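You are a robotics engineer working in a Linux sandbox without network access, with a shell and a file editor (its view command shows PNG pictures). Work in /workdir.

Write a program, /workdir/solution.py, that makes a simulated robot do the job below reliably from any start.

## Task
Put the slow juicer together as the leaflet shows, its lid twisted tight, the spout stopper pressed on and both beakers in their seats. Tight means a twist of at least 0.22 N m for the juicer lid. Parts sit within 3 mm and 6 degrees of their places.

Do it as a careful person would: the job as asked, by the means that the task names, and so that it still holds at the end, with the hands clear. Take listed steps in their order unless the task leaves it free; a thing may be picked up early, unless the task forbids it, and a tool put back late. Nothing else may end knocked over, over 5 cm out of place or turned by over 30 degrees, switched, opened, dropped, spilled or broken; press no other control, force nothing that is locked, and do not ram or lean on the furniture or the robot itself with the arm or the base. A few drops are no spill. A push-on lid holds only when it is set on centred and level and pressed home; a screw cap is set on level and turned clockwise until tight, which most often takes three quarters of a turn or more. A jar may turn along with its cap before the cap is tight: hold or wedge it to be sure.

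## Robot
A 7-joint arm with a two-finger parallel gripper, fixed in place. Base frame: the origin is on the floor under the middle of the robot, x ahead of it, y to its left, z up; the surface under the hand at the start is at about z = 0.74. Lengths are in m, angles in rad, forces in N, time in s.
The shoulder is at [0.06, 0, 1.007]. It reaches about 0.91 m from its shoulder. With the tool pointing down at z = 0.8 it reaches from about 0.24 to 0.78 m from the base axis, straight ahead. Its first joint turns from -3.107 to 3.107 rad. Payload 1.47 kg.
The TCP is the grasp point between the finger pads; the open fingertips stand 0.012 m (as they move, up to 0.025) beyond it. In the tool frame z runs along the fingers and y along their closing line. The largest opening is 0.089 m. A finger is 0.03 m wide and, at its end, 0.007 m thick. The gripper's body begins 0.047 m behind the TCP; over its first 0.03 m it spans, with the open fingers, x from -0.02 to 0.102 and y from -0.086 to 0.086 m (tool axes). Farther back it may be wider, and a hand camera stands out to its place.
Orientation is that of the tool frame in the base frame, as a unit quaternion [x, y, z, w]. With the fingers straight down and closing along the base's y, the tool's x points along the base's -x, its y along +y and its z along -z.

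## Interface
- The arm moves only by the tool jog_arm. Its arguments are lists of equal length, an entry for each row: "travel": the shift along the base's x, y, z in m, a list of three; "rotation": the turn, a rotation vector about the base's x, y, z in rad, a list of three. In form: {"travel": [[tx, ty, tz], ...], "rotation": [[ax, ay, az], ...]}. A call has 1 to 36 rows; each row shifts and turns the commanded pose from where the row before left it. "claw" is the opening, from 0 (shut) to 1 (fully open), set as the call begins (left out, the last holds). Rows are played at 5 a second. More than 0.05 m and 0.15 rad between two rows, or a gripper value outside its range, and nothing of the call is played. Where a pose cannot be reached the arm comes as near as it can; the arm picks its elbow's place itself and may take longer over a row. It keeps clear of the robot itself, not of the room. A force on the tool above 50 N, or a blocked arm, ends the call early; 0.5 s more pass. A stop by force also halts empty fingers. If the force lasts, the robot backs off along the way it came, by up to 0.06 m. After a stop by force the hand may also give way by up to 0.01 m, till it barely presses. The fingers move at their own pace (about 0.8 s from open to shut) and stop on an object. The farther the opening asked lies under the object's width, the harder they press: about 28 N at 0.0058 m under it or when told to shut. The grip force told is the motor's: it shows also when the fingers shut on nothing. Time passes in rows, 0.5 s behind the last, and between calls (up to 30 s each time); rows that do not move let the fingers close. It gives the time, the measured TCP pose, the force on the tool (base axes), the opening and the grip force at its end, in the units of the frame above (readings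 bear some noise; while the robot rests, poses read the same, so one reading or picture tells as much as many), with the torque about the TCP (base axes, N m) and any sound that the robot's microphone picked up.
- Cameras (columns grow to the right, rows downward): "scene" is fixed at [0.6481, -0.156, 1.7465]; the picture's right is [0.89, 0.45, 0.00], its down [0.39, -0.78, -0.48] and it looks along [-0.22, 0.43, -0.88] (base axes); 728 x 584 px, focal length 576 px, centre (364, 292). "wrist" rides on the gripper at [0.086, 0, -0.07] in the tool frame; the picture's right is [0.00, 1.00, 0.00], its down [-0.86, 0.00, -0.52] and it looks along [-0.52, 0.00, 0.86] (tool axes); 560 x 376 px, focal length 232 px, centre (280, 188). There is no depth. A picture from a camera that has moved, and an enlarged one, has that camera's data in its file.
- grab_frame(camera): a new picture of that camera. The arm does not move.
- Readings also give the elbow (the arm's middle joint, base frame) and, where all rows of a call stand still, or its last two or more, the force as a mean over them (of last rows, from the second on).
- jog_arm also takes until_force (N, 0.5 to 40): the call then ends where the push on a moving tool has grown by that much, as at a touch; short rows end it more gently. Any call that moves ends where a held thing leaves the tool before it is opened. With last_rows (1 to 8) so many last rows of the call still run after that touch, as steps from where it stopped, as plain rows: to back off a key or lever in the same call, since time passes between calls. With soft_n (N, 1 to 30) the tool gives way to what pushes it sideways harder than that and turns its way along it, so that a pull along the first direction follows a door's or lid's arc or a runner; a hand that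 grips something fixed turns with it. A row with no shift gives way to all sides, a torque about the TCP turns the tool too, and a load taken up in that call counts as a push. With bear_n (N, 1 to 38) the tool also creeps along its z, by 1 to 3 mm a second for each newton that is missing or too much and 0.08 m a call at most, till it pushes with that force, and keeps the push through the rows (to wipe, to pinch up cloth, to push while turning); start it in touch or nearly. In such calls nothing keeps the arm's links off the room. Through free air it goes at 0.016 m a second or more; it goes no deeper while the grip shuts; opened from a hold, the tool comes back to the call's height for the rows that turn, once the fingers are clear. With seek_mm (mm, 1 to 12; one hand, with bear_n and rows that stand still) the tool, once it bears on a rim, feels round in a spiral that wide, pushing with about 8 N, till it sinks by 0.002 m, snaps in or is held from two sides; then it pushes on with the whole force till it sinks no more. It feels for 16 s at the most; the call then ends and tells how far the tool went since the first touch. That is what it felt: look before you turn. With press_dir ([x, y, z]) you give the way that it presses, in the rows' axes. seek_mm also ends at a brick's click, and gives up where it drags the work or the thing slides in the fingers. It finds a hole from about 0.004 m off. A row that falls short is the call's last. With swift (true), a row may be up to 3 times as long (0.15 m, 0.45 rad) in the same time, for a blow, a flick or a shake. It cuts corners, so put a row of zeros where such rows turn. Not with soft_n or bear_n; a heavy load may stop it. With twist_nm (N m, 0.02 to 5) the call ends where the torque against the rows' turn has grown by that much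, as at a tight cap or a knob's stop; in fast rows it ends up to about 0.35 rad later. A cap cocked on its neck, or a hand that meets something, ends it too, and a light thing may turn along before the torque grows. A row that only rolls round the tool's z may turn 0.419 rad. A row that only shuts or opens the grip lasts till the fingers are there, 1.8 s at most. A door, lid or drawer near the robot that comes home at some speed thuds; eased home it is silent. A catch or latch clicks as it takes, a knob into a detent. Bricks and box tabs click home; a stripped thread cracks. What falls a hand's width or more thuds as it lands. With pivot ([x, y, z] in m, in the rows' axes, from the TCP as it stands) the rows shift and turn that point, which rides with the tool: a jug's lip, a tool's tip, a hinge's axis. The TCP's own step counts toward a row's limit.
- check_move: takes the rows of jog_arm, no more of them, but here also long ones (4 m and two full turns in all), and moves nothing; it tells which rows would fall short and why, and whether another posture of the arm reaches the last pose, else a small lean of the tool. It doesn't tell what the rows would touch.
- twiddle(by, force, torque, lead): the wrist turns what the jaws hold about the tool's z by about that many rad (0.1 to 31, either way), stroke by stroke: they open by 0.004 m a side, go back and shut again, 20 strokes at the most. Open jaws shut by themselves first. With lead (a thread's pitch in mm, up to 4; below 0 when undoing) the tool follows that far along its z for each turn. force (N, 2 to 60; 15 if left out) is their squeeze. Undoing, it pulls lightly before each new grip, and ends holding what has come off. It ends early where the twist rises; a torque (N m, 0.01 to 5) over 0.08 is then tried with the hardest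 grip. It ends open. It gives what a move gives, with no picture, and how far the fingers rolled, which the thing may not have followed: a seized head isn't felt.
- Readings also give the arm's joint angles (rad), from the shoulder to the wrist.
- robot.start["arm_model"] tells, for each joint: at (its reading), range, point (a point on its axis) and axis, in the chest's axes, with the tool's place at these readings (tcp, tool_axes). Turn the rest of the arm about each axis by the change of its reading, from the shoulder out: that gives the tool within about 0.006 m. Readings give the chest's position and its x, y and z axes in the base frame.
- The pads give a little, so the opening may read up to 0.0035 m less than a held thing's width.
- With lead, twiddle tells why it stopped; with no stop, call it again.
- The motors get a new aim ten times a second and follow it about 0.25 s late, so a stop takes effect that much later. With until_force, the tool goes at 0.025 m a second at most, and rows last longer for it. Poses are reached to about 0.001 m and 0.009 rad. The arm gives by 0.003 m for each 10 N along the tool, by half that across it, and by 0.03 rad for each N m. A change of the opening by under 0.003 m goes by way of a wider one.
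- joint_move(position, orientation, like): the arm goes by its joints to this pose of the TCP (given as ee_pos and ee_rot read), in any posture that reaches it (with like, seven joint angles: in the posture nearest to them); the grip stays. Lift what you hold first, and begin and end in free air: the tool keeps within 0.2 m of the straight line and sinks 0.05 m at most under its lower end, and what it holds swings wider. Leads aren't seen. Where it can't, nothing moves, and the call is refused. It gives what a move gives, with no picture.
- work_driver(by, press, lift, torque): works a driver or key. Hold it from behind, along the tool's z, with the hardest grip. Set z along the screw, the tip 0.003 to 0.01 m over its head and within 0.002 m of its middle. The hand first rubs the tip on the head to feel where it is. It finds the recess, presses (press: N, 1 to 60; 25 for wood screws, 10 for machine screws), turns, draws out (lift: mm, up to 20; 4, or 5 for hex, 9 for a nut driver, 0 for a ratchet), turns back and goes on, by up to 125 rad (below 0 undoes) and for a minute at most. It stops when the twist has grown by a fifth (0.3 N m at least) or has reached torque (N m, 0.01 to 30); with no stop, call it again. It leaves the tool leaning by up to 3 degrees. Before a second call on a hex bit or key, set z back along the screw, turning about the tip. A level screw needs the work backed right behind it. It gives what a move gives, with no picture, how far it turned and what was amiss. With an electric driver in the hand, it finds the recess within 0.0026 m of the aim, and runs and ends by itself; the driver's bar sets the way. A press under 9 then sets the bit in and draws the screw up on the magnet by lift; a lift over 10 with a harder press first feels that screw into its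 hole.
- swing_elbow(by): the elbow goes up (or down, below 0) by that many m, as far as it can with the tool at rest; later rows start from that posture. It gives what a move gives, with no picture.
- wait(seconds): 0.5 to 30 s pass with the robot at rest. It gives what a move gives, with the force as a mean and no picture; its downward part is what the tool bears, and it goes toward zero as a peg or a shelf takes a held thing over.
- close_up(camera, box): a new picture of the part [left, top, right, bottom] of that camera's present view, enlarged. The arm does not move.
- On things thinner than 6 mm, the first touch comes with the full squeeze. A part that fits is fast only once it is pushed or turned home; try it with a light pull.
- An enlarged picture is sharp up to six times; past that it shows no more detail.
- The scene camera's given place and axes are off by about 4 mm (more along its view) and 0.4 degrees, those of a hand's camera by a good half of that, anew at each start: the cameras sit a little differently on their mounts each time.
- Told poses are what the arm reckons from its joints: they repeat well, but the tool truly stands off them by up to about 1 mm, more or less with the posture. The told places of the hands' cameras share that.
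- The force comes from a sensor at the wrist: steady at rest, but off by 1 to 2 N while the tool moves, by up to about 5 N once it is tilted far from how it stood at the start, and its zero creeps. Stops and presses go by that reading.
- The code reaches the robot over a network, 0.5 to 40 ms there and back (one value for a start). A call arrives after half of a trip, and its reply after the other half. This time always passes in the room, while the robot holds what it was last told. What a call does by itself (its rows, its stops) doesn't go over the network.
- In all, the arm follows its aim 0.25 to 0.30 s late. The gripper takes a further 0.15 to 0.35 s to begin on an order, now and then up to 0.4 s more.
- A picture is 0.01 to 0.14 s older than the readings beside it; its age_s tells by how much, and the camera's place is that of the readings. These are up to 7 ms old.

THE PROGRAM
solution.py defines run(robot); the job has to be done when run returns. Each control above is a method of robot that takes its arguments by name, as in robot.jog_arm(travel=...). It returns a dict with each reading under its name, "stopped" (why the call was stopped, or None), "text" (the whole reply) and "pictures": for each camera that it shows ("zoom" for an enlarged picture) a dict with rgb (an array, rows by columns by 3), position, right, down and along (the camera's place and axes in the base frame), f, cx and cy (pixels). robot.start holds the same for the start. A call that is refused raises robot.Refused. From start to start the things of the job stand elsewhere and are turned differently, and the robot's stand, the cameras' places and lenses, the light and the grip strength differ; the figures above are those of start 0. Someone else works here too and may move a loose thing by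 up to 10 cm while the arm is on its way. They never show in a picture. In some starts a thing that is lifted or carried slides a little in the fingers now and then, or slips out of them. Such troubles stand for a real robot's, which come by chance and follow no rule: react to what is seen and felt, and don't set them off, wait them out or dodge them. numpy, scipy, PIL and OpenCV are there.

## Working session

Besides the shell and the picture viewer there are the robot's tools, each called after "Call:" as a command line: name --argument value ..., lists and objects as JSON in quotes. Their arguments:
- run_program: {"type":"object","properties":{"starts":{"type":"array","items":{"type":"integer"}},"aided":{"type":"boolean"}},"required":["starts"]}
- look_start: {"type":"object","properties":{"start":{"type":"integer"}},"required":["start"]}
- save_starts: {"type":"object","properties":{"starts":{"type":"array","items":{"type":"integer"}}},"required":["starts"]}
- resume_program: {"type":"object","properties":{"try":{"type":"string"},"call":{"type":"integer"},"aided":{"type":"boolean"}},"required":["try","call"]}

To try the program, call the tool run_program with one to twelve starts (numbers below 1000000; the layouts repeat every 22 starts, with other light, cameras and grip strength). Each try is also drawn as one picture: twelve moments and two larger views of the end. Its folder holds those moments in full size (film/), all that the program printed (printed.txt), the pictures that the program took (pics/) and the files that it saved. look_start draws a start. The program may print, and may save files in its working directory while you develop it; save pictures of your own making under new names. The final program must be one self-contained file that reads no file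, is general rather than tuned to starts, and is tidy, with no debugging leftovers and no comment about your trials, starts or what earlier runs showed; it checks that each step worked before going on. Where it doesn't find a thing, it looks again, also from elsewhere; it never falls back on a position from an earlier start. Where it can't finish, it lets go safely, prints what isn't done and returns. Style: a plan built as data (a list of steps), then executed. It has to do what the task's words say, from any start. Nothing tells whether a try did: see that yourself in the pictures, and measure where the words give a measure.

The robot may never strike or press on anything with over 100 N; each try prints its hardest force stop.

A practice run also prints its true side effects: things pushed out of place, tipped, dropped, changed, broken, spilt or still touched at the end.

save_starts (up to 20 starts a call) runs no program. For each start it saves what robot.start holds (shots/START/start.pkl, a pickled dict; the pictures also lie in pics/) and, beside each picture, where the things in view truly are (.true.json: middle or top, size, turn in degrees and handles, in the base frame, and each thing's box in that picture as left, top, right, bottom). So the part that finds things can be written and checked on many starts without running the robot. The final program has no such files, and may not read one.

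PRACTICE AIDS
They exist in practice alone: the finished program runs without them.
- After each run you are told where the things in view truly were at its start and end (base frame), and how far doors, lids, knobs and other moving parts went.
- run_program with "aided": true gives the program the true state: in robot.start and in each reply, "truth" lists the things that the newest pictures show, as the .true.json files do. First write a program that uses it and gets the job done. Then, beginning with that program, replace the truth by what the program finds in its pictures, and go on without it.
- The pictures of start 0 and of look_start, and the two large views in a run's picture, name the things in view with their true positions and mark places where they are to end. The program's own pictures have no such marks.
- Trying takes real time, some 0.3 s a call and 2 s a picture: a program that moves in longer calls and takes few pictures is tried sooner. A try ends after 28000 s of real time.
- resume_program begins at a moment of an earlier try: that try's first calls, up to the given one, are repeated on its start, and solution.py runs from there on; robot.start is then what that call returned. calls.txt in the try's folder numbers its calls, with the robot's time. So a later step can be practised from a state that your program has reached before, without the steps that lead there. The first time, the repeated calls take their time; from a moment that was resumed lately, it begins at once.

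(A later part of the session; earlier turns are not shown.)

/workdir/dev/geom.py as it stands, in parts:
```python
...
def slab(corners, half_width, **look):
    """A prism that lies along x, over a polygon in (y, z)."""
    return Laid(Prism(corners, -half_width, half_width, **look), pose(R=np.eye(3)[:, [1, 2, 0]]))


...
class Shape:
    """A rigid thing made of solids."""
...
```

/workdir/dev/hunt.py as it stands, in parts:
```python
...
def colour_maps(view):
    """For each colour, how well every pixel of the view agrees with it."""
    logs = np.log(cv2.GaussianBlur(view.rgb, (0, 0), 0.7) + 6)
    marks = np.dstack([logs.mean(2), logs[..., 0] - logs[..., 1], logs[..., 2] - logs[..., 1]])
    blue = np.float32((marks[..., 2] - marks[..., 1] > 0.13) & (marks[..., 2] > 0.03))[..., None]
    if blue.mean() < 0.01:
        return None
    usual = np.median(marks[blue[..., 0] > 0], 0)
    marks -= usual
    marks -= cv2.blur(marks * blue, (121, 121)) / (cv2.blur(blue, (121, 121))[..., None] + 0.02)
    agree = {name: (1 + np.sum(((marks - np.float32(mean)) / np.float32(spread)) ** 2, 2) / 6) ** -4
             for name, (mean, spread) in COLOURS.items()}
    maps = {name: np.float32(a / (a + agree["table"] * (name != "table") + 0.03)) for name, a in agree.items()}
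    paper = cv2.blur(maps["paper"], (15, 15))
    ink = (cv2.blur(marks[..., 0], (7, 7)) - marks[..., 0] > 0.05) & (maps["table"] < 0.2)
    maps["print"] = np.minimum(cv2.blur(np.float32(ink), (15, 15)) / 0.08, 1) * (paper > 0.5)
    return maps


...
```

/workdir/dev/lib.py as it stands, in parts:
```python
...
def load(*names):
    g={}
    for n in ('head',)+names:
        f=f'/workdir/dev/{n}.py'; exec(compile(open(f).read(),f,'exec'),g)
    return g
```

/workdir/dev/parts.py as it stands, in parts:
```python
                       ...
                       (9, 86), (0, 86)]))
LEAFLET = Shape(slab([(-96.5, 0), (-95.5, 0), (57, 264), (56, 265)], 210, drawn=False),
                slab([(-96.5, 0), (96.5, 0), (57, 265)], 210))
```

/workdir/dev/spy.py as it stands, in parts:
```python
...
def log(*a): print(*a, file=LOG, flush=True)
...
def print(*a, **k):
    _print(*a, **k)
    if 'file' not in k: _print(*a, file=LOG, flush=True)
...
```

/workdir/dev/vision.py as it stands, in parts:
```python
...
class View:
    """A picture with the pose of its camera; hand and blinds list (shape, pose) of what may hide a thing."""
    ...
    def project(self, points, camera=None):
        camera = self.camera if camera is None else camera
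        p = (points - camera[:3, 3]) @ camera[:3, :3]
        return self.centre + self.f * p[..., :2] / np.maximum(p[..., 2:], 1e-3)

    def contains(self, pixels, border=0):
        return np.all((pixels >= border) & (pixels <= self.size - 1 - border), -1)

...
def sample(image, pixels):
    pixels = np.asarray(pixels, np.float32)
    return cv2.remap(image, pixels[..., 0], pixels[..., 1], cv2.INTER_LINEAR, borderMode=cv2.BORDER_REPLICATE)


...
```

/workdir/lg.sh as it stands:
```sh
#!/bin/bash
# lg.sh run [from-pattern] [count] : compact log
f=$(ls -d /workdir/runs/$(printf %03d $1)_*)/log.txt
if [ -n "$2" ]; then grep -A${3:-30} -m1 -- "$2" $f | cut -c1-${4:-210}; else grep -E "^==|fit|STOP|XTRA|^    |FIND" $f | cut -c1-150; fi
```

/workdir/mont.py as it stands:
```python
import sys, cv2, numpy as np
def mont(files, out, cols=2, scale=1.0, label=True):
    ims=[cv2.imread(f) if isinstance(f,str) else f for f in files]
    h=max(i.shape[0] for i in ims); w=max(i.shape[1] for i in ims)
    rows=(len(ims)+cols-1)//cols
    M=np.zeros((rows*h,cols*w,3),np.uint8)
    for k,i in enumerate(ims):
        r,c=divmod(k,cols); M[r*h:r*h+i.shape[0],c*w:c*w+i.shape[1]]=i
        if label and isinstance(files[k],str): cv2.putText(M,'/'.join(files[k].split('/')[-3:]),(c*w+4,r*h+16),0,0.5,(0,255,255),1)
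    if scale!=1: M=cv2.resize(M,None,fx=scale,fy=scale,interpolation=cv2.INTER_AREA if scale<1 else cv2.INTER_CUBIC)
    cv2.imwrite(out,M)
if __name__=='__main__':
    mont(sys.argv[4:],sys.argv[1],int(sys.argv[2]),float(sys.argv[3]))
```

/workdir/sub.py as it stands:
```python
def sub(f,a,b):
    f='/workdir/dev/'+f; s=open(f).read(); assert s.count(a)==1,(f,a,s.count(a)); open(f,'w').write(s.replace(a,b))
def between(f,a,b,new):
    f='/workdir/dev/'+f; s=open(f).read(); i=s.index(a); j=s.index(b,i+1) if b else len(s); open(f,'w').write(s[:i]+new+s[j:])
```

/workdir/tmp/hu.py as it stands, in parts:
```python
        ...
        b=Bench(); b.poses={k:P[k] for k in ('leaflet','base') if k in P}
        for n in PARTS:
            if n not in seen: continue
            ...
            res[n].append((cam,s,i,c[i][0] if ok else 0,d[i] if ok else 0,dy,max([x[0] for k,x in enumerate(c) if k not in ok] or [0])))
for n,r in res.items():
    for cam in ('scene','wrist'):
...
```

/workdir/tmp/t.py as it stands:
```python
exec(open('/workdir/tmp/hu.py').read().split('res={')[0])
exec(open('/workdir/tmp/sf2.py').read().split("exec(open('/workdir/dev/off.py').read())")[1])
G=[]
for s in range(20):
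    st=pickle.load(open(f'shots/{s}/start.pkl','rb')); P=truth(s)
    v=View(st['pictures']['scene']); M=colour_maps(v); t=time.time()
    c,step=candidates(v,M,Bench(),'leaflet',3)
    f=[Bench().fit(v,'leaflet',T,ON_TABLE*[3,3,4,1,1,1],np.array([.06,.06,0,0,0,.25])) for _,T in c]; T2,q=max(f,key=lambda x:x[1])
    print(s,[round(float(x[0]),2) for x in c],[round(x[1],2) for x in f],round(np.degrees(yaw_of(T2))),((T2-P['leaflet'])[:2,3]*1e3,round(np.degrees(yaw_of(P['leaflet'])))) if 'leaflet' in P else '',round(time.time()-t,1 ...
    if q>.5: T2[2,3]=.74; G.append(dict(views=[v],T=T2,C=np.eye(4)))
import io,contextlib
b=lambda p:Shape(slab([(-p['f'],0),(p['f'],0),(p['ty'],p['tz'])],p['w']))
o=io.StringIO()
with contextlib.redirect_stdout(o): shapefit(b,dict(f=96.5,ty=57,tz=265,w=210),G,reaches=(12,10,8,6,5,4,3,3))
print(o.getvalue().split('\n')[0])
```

```bash
cd /workdir; cat > tmp/t2.py <<'E'
exec(open('/workdir/tmp/hu.py').read().split('res={')[0])
for s in range(20):
    st=pickle.load(open(f'shots/{s}/start.pkl','rb')); o=[]
    for cam in ('scene','wrist'):
        v=View(st['pictures'][cam]); g=np.array([(x,y,.74) for x in np.arange(0,.8,.02) for y in np.arange(0,.8,.02) if .66<x+y<.9]); u=v.project(g); u=u[v.contains(u)]
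        c=np.median(sample(v.rgb,u[None])[0],0); l=np.log(c+6); o+=[c.round(),np.array([l[0]-l[1],l[2]-l[1]])]
    print(s,*o)
E
python tmp/t2.py; python mont.py tmp/a.png 2 0.8 shots/19/pics/000_scene.png shots/19/pics/000_wrist.png
```

```text
0 [108. 117. 124.] [-0.08  0.05] [ 99. 109. 113.] [-0.08  0.04]
1 [ 86.  97. 103.] [-0.12  0.06] [82. 90. 91.] [-0.08  0.02]
2 [ 90.  99. 107.] [-0.08  0.08] [ 98. 113. 130.] [-0.13  0.14]
3 [ 87. 100. 112.] [-0.12  0.11] [ 96. 110. 123.] [-0.13  0.11]
4 [77. 86. 93.] [-0.1   0.07] [76. 86. 94.] [-0.11  0.08]
5 [101. 115. 116.] [-0.12  0.01] [106. 119. 124.] [-0.1   0.04]
6 [ 97. 108. 114.] [-0.1   0.05] [103. 116. 120.] [-0.11  0.03]
7 [101. 112. 123.] [-0.1   0.09] [103. 111. 119.] [-0.07  0.07]
8 [ 86. 101. 114.] [-0.15  0.12] [73. 86. 97.] [-0.15  0.11]
9 [ 90. 106. 118.] [-0.15  0.1 ] [104. 114. 121.] [-0.09  0.06]
10 [101. 120. 133.] [-0.17  0.1 ] [100. 115. 125.] [-0.13  0.08]
11 [ 93. 106. 124.] [-0.12  0.14] [70. 82. 96.] [-0.15  0.15]
12 [ 90. 103. 109.] [-0.13  0.05] [ 92. 105. 106.] [-0.12  0.01]
13 [ 83.  94. 102.] [-0.12  0.08] [ 80.  95. 100.] [-0.16  0.05]
14 [82. 92. 95.] [-0.1   0.03] [65. 70. 72.] [-0.07  0.03]
15 [113. 134. 150.] [-0.16  0.11] [ 98. 114. 119.] [-0.14  0.04]
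16 [109. 124. 131.] [-0.12  0.05] [122. 137. 144.] [-0.11  0.05]
17 [87. 95. 98.] [-0.09  0.03] [ 98. 109. 119.] [-0.09  0.09]
18 [ 91. 111. 129.] [-0.19  0.15] [ 99. 114. 133.] [-0.14  0.14]
19 [103. 110. 111.] [-0.06  0.01] [100. 114. 114.] [-0.12  0.01]
```

View /workdir/tmp/a.png

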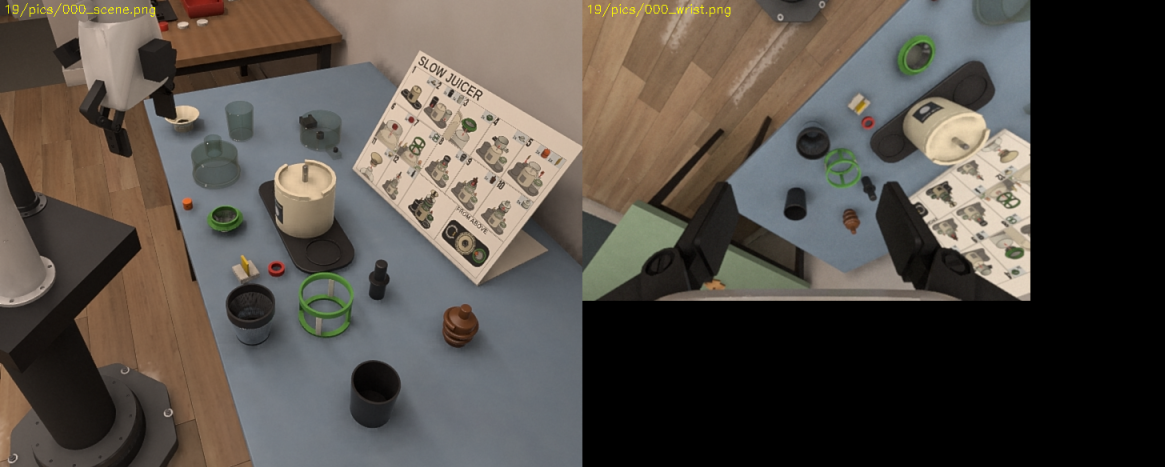

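```bash
cd /workdir; python - <<'E'
from sub import *
between('hunt.py','    blue = np.float32','    marks -= cv2.blur','''    blueness = cv2.blur(marks[..., 2] - marks[..., 1], (5, 5))
    blue = np.float32(blueness > np.percentile(blueness, 92) - 0.08)[..., None]
    marks -= np.median(marks[blue[..., 0] > 0], 0)
''')
sub('hunt.py','"""For each colour, how well every pixel of the view agrees with it."""','"""For each colour, how well every pixel agrees with it. The table is the bluest large surface in view."""')
E
sed -i 's/for s in range(20):/for s in range(0,20):/; s/^    print(s,\[round/    if s>17: print(s,[round/' tmp/t.py; python tmp/t.py
sed -i "s/        for n in PARTS:/        for n in [k for k in PARTS if k not in ('stand','leaflet')]:/; s/^for n,r in res.items():/for n,r in [(k,r) for k,r in res.items() if r]:/" tmp/hu.py; timeout 500 python tmp/hu.py $(seq 0 19)
```

```text
18 [0.87, 0.75, 0.72] [0.77, 0.26, 0.2] -42  1.2
19 [0.84, 0.72, 0.72] [0.78, 0.28, 0.27] -36  1.3
f=94.4(3890) ty=56.7(3747) tz=263.7(4456) w=212.7(7414) med 0.11
base         scene 00000010000000000000  score [0.48 0.57 0.6 ] wrong [0.   0.59] err 28 yaw 11 2.07s
base         wrist 000000000003-0002-00  score [0.26 0.38 0.52] wrong [0.28 0.46] err 21 yaw 16 2.07s
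pulp beaker  scene 110-0110001200000310  score [0.57 0.68 0.72] wrong [0.72 0.79] err 11 yaw 0 0.32s
pulp beaker  wrist ---10-1---000-0001-0  score [0.54 0.69 0.75] wrong [0.7 0.8] err 13 yaw 0 0.32s
juice beaker scene 2-00000100-00100000-  score [0.55 0.64 0.75] wrong [0.61 0.76] err 15 yaw 0 0.17s
juice beaker wrist -----00000---0------  score [0.63 0.64 0.77] wrong [0.28 0.68] err 10 yaw 0 0.17s
sieve        scene 00000000000000000000  score [0.68 0.69 0.72] wrong [0.44 0.48] err 17 yaw 0 0.34s
sieve        wrist 00-00000000--00-0-00  score [0.54 0.68 0.73] wrong [0.46 0.57] err 13 yaw 0 0.34s
bowl         scene 0000-000003000-00010  score [0.53 0.68 0.72] wrong [0.68 0.74] err 20 yaw 72 1.15s
bowl         wrist 000--00-00---0------  score [0.56 0.68 0.72] wrong [0.43 0.69] err 13 yaw 10 1.15s
stopper      scene 000000000000-0000002  score [0.47 0.64 0.69] wrong [0.46 0.59] err 19 yaw 0 0.18s
stopper      wrist 000000000-0-00-0----  score [0.51 0.65 0.7 ] wrong [0.39 0.51] err 8 yaw 0 0.18s
gate         scene 00000000000000000-00  score [0.65 0.67 0.69] wrong [0.58 0.67] err 19 yaw 60 5.65s
gate         wrist 00000000000000000-00  score [0.63 0.65 0.7 ] wrong [0.56 0.67] err 17 yaw 90 5.65s
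ring         scene 00020000000000000300  score [0.45 0.73 0.8 ] wrong [0.   0.83] err 19 yaw 0 0.70s
ring         wrist 0000-000000000000000  score [0.3  0.73 0.81] wrong [0.   0.47] err 14 yaw 0 0.70s
cage         scene 000-0000000000000-00  score [0.77 0.79 0.81] wrong [0.37 0.82] err 18 yaw 0 0.10s
cage         wrist 000000000-0000000-00  score [0.57 0.7  0.79] wrong [0.34 0.42] err 12 yaw 0 0.10s
basket       scene 000-100120011-210-00  score [0.51 0.62 0.67] wrong [0.65 0.71] err 13 yaw 0 0.35s
basket       wrist -1000--2111301001001  score [0.52 0.62 0.68] wrong [0.68 0.76] err 18 yaw 0 0.35s
auger        scene 00002001000000000-00  score [0.62 0.75 0.78] wrong [0.65 0.83] err 15 yaw 0 0.16s
auger        wrist 2-0--0-0--0-003000-0  score [0.53 0.66 0.74] wrong [0.61 0.79] err 18 yaw 0 0.16s
lid          scene 00000000000000000000  score [0.43 0.74 0.79] wrong [0.61 0.67] err 18 yaw 0 0.07s
lid          wrist 00----0000---0------  score [0.54 0.79 0.81] wrong [0.22 0.65] err 9 yaw 0 0.07s
hopper       scene 0300000000000000000-  score [0.42 0.83 0.87] wrong [0.56 0.72] err 18 yaw 0 0.30s
hopper       wrist -1----0-------------  score [0.5  0.58 0.7 ] wrong [0.48 0.61] err 6 yaw 0 0.30s
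pusher       scene 00000000-00000000-00  score [0.7  0.73 0.79] wrong [0.62 0.71] err 13 yaw 0 0.24s
pusher       wrist -3-000-0-0000--00030  score [0.52 0.64 0.73] wrong [0.62 0.66] err 19 yaw 0 0.24s
```

```bash
cd /workdir; python - <<'E'
from sub import *
between('parts.py','LEAFLET = ',None,'''LEAFLET = Shape(slab([(-95, 0), (-94, 0), (57, 263), (56, 264)], 212, drawn=False),
                slab([(-95, 0), (95, 0), (56.7, 264)], 212))
''')
sub('hunt.py','''    "teal":''','''    "floor": ((-0.05, 0.33, -0.35), (0.25, 0.06, 0.07)),
    "teal":''')
sub('hunt.py','''np.float32(a / (a + agree["table"] * (name != "table") + 0.03))''','''np.float32(a / (a + agree["floor"] + agree["table"] * (name != "table") + 0.03))''')
E
timeout 200 python tmp/hu.py 1 2 3 19 | grep -E "gate|auger|hopper"; ./lg.sh 12 "== press on" 32 200 | tail -12
cat > solution.py <<'E'
import numpy as np
def run(robot):
    def show(tag,r): print(tag,np.round(np.array(r['ee_pos'])*1e3,1),r['wrist_force'],round(r['finger_gap']*1e3,1),r['stopped'],[l for l in r['text'].split('\n') if 'heard' in l],[ (e['centre'],e['tilt']) for e in (r.get('truth') or []) if 'bowl' in e['name']][:0])
    def go(dz,n=1,**k): return robot.jog_arm(travel=[[0,0,dz/n]]*n+[[0,0,0]]*3,rotation=[[0,0,0]]*(n+3),**k)
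    show('start',robot.wait(seconds=.5)); print(list(robot.start))
    for F in (0,8,15,25,35):
        if F: show(f'press{F}',robot.jog_arm(travel=[[0,0,0]]*12,rotation=[[0,0,0]]*12,bear_n=F,press_dir=[0,0,-1]))
        z=robot.wait(seconds=.5)['ee_pos'][2]
        show(' up',go(robot.start['ee_pos'][2]+.006-z,4))
        t=robot.grab_frame(camera='wrist')['truth']; t=t['things'] if isinstance(t,dict) else t
        print('   ',[(e['name'],e['foot_top_z'],e['tilt']) for e in t if 'bowl' in e['name'] or 'stopper' in e['name']])
        show(' down',go(-.0055,4))
E
```

```text
gate         scene 0000                  score [0.62 0.62 0.63] wrong [0.27 0.55] err 13 yaw 41 6.06s
gate         wrist 0000                  score [0.6  0.61 0.63] wrong [0.   0.52] err 15 yaw 78 6.06s
auger        scene 0000                  score [0.56 0.62 0.66] wrong [0.57 0.67] err 15 yaw 0 0.15s
auger        wrist -0--                  score [0.68 0.68 0.68] wrong [0.55 0.79] err 3 yaw 0 0.15s
hopper       scene 300-                  score [0.41 0.59 0.85] wrong [0.52 0.7 ] err 18 yaw 0 0.24s
hopper       wrist 1---                  score [0.49 0.49 0.49] wrong [0.4 0.5] err 6 yaw 0 0.24s
  #136 jog_a t=205.9 n=3  [522.9, 318.8, 918.6] F [-0.2, -0.1, -0.1] M [0.0, -0.04, 0.0] gap 32.8 0.0 q37 0.497 1.545  
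  fit39 stopper 0.90 d [-1.2 1.7 -0.8] [0.0 0.1 -0.0] err [-0.8 -0.2 -1.1] tilt 0/0.1
    seated [-1.23  1.71 -0.85] lean 0.1 share 0.90
== set in gate 205.9 282
  #139 jog_a t=212.0 n=21 claw=0.43 [443.7, 166.4, 890.4] F [0.1, -0.2, 0.3] M [0.02, -0.01, 0.0] gap 38.0 0.1 q37 0.367 -0.55  
  fit40 gate 1.00 d [-1.1 -0.9 -0.0] [0.0 0.0 0.1] err [-0.1 -1.4 -0.0] tilt 0/0.0 yaw -44.0/46.1
  #142 jog_a t=214.7 n=5  [444.2, 165.4, 821.6] F [-0.2, 0.1, 0.4] M [-0.02, -0.06, 0.0] gap 38.0 0.1 q37 0.375 -0.515  
  fit41 gate 0.99 d [0.2 -0.2 0.0] [0.0 0.0 0.1] err [0.1 -1.4 0.0] tilt 0/0.0 yaw -44.0/46.1
  #145 jog_a t=216.5 n=1  [444.2, 165.2, 812.3] F [-0.2, -0.1, 0.3] M [0.0, -0.05, 0.0] gap 38.0 0.1 q37 0.372 -0.504  
  #146 jog_a t=218.2 n=6 until_force=5 [444.8, 165.3, 791.8] F [0.0, 0.1, 0.0] M [-0.02, -0.03, -0.01] gap 38.0 0.0 q37 0.361 -0.476  
  #147 jog_a t=219.3 n=1 claw=0.00 [444.7, 165.3, 791.8] F [-0.1, 0.0, 0.1] M [-0.01, -0.04, 0.0] gap 26.0 22.0 q37 0.361 -0.476  
  #148 jog_a t=220.7 n=4  [444.1, 165.8, 836.7] F [-0.2, 0.1, -0.2] M [-0.03, -0.05, -0.01] gap 26.0 21.9 q37 0.374 -0.524  
```

```bash
cd /workdir; ./lg.sh 12 "== press on" 32 200 | sed -n 13,21p
```

```text
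  #129 jog_a t=196.1 n=5  [524.1, 316.8, 915.6] F [-0.2, 0.1, -0.1] M [-0.01, -0.06, 0.01] gap 20.4 22.4 q37 0.508 1.539  
  fit37 stopper 0.87 d [0.3 -0.1 0.1] [0.0 -0.3 -0.0] err [-0.3 -0.3 -0.6] tilt 0/0.6
  fit38 bowl 0.60 d [-1.1 0.2 0.3] [-0.0 -0.0 0.5] err [-0.6 -0.7 0.4] tilt 0/0.0 yaw -45.0/-45.0
  #132 jog_a t=198.4 n=1  [523.5, 318.3, 916.5] F [-0.1, -0.3, -0.3] M [0.06, -0.05, 0.0] gap 20.4 22.4 q37 0.506 1.548  
  #133 jog_a t=200.7 n=9 until_force=4 [523.0, 318.9, 900.5] F [-0.3, -0.2, -0.5] M [0.04, -0.05, 0.01] gap 20.4 21.4 q37 0.497 1.557 STOP stopped in row 9: the force on the tool changed by as much as
    lowered 0.13
  #134 jog_a t=203.2 n=10 bear_n=15 press_dir=[0, 0, -1] [524.6, 318.9, 898.4] F [-4.6, -3.7, 15.0] M [-0.06, 0.16, 0.03] gap 20.4 21.9 q37 0.494 1.557  
    pressed -1.97
  #135 jog_a t=204.8 n=1 claw=0.37 [524.5, 318.9, 898.6] F [-0.2, -0.2, 0.1] M [0.02, -0.04, 0.0] gap 32.8 0.0 q37 0.492 1.557  
```

Call:
resume_program --try "012_start4" --call 133 --aided true

```text
start 4: the program ran to its end; ended at 238 s after 25 calls; force stops 0; side effects: juicer bowl is still touched; juicer stopper is still touched; picture: runs/014_start4/film.png
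truly, at the start (base frame, m): juicer base middle [0.462, 0.378, 0.815], turned -45.0 degrees; juice beaker middle [0.137, 0.624, 0.78], turned -32.0 degrees; pulp beaker middle [0.66, -0.015, 0.78], turned -23.0 degrees; juice sieve middle [0.351, 0.247, 0.755], turned -59.0 degrees; juicer bowl middle [0.337, 0.657, 0.767], turned 53.0 degrees; pulp gate middle [0.446, 0.169, 0.762], turned -44.0 degrees; sealing ring middle [0.3, 0.364, 0.746], turned 54.0 degrees; wiper cage middle [0.818, 0.139, 0.773], turned 150.0 degrees; strainer basket middle [0.553, 0.135, 0.781], turned 7.0 degrees; juicer auger middle [0.433, 0.051, 0.782], turned 171.0 degrees; feed hopper middle [0.031, 0.561, 0.76], turned -17.0 degrees; food pusher middle [0.671, 0.227, 0.783], turned -91.0 degrees; spout stopper middle [0.603, 0.392, 0.75], turned 45.0 degrees; juicer lid middle [0.189, 0.434, 0.79], turned -47.0 degrees; small drying stand middle [0.446, 0.169, 0.746], turned -44.0 degrees; slow juicer leaflet middle [0.674, 0.545, 0.873], turned -52.0 degrees
truly, at the end (base frame, m): juicer base middle [0.462, 0.378, 0.815], turned -45.0 degrees; juice beaker middle [0.538, 0.303, 0.793], turned -150.0 degrees; pulp beaker middle [0.387, 0.454, 0.793], turned 105.0 degrees; juice sieve middle [0.538, 0.303, 0.83], turned -90.0 degrees; juicer bowl middle [0.465, 0.375, 0.889], turned -43.0 degrees; pulp gate middle [0.446, 0.169, 0.762], turned -44.0 degrees; sealing ring middle [0.3, 0.364, 0.746], turned 54.0 degrees; wiper cage middle [0.818, 0.139, 0.773], turned 150.0 degrees; strainer basket middle [0.553, 0.135, 0.781], turned 7.0 degrees; juicer auger middle [0.433, 0.051, 0.782], turned 171.0 degrees; feed hopper middle [0.031, 0.561, 0.76], turned -17.0 degrees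; food pusher middle [0.671, 0.227, 0.783], turned -91.0 degrees; spout stopper middle [0.525, 0.32, 0.878], turned -90.0 degrees; juicer lid middle [0.189, 0.434, 0.79], turned -47.0 degrees; small drying stand middle [0.446, 0.169, 0.746], turned -44.0 degrees; slow juicer leaflet middle [0.674, 0.545, 0.873], turned -52.0 degrees
start [522.8 318.7 900.5] [-1.0, 1.9, -0.4] 20.4 None [] []
['stopped', 'text', 't', 'ee_pos', 'ee_rot', 'wrist_force', 'moment', 'finger_gap', 'finger_force', 'joint angles', 'elbow', "joints allow a turn about the tool's z of", 'chest position', 'chest axes', 'heard', 'stopped in row 9', 'truth', 'pictures', 'arm_model']
 up [522.5 318.6 906.6] [-1.9, 1.9, -2.2] 20.4 None [] []
    [('juicer bowl', [0.857, 0.917], 1), ('spout stopper', [0.877, 0.898], 1)]
 down [523.2 318.9 903.9] [-3.3, 0.6, 3.8] 20.4 None [] []
press8 [524.7 318.8 901.8] [-2.8, -0.8, 7.7] 20.4 None [] []
 up [524.4 318.8 901.9] [-1.1, 0.4, 2.8] 20.4 None [] []
    [('juicer bowl', [0.856, 0.918], 2), ('spout stopper', [0.872, 0.893], 2)]
 down [524.6 318.9 901.6] [-1.7, -0.5, 9.7] 20.4 None [] []
press15 [524.3 319.  897.1] [-3.3, -1.9, 14.9] 20.4 None [] []
 up [523.5 318.  897.4] [0.6, 0.1, 0.3] 20.4 None [] []
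    [('juicer bowl', [0.851, 0.925], 5), ('spout stopper', [0.868, 0.89], 5)]
 down [524.  318.4 897.2] [-0.6, -1.4, 7.8] 20.4 None [] []
press25 [524.8 319.1 894.4] [-4.9, -5.9, 24.8] 20.4 None [] []
 up [524.4 319.4 895.1] [-0.1, -1.1, 7.2] 20.4 None ['heard: pop'] []
    [('juicer bowl', [0.85, 0.928], 6), ('spout stopper', [0.867, 0.89], 7)]
 down [524.7 319.5 894.8] [-2.7, -3.5, 15.3] 20.4 None ['heard: snap'] []
press35 [525.3 319.3 894.2] [-8.6, -8.0, 34.2] 20.4 None [] []
 up [525.4 319.4 894.7] [-1.8, -1.8, 15.3] 20.4 None [] []
    [('juicer bowl', [0.851, 0.926], 6), ('spout stopper', [0.867, 0.89], 7)]
 down [525.5 319.4 894.5] [-4.6, -5.8, 24.6] 20.4 None [] []
```

```bash
cd /workdir; grep -h -o "#[0-9]* \|heard.*" runs/012_start4/log.txt runs/013_start4/log.txt | grep -B1 heard; grep "#133 " runs/012_start4/log.txt; grep -c XTRA runs/012_start4/log.txt; grep -o "XTRA.*" runs/012_start4/log.txt | cut -c1-90 | sort | uniq -c
```

```text
#133 
heard: snap
--
#322 
heard: thud
  #133 jog_a t=200.7 n=9 until_force=4 [523.0, 318.9, 900.5] F [-0.3, -0.2, -0.5] M [0.04, -0.05, 0.01] gap 20.4 21.4 q37 0.497 1.557 STOP stopped in row 9: the force on the tool changed by as much as was asked; the commanded pose now lies on the ro XTRA heard: snap
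1
      1 XTRA heard: snap
```

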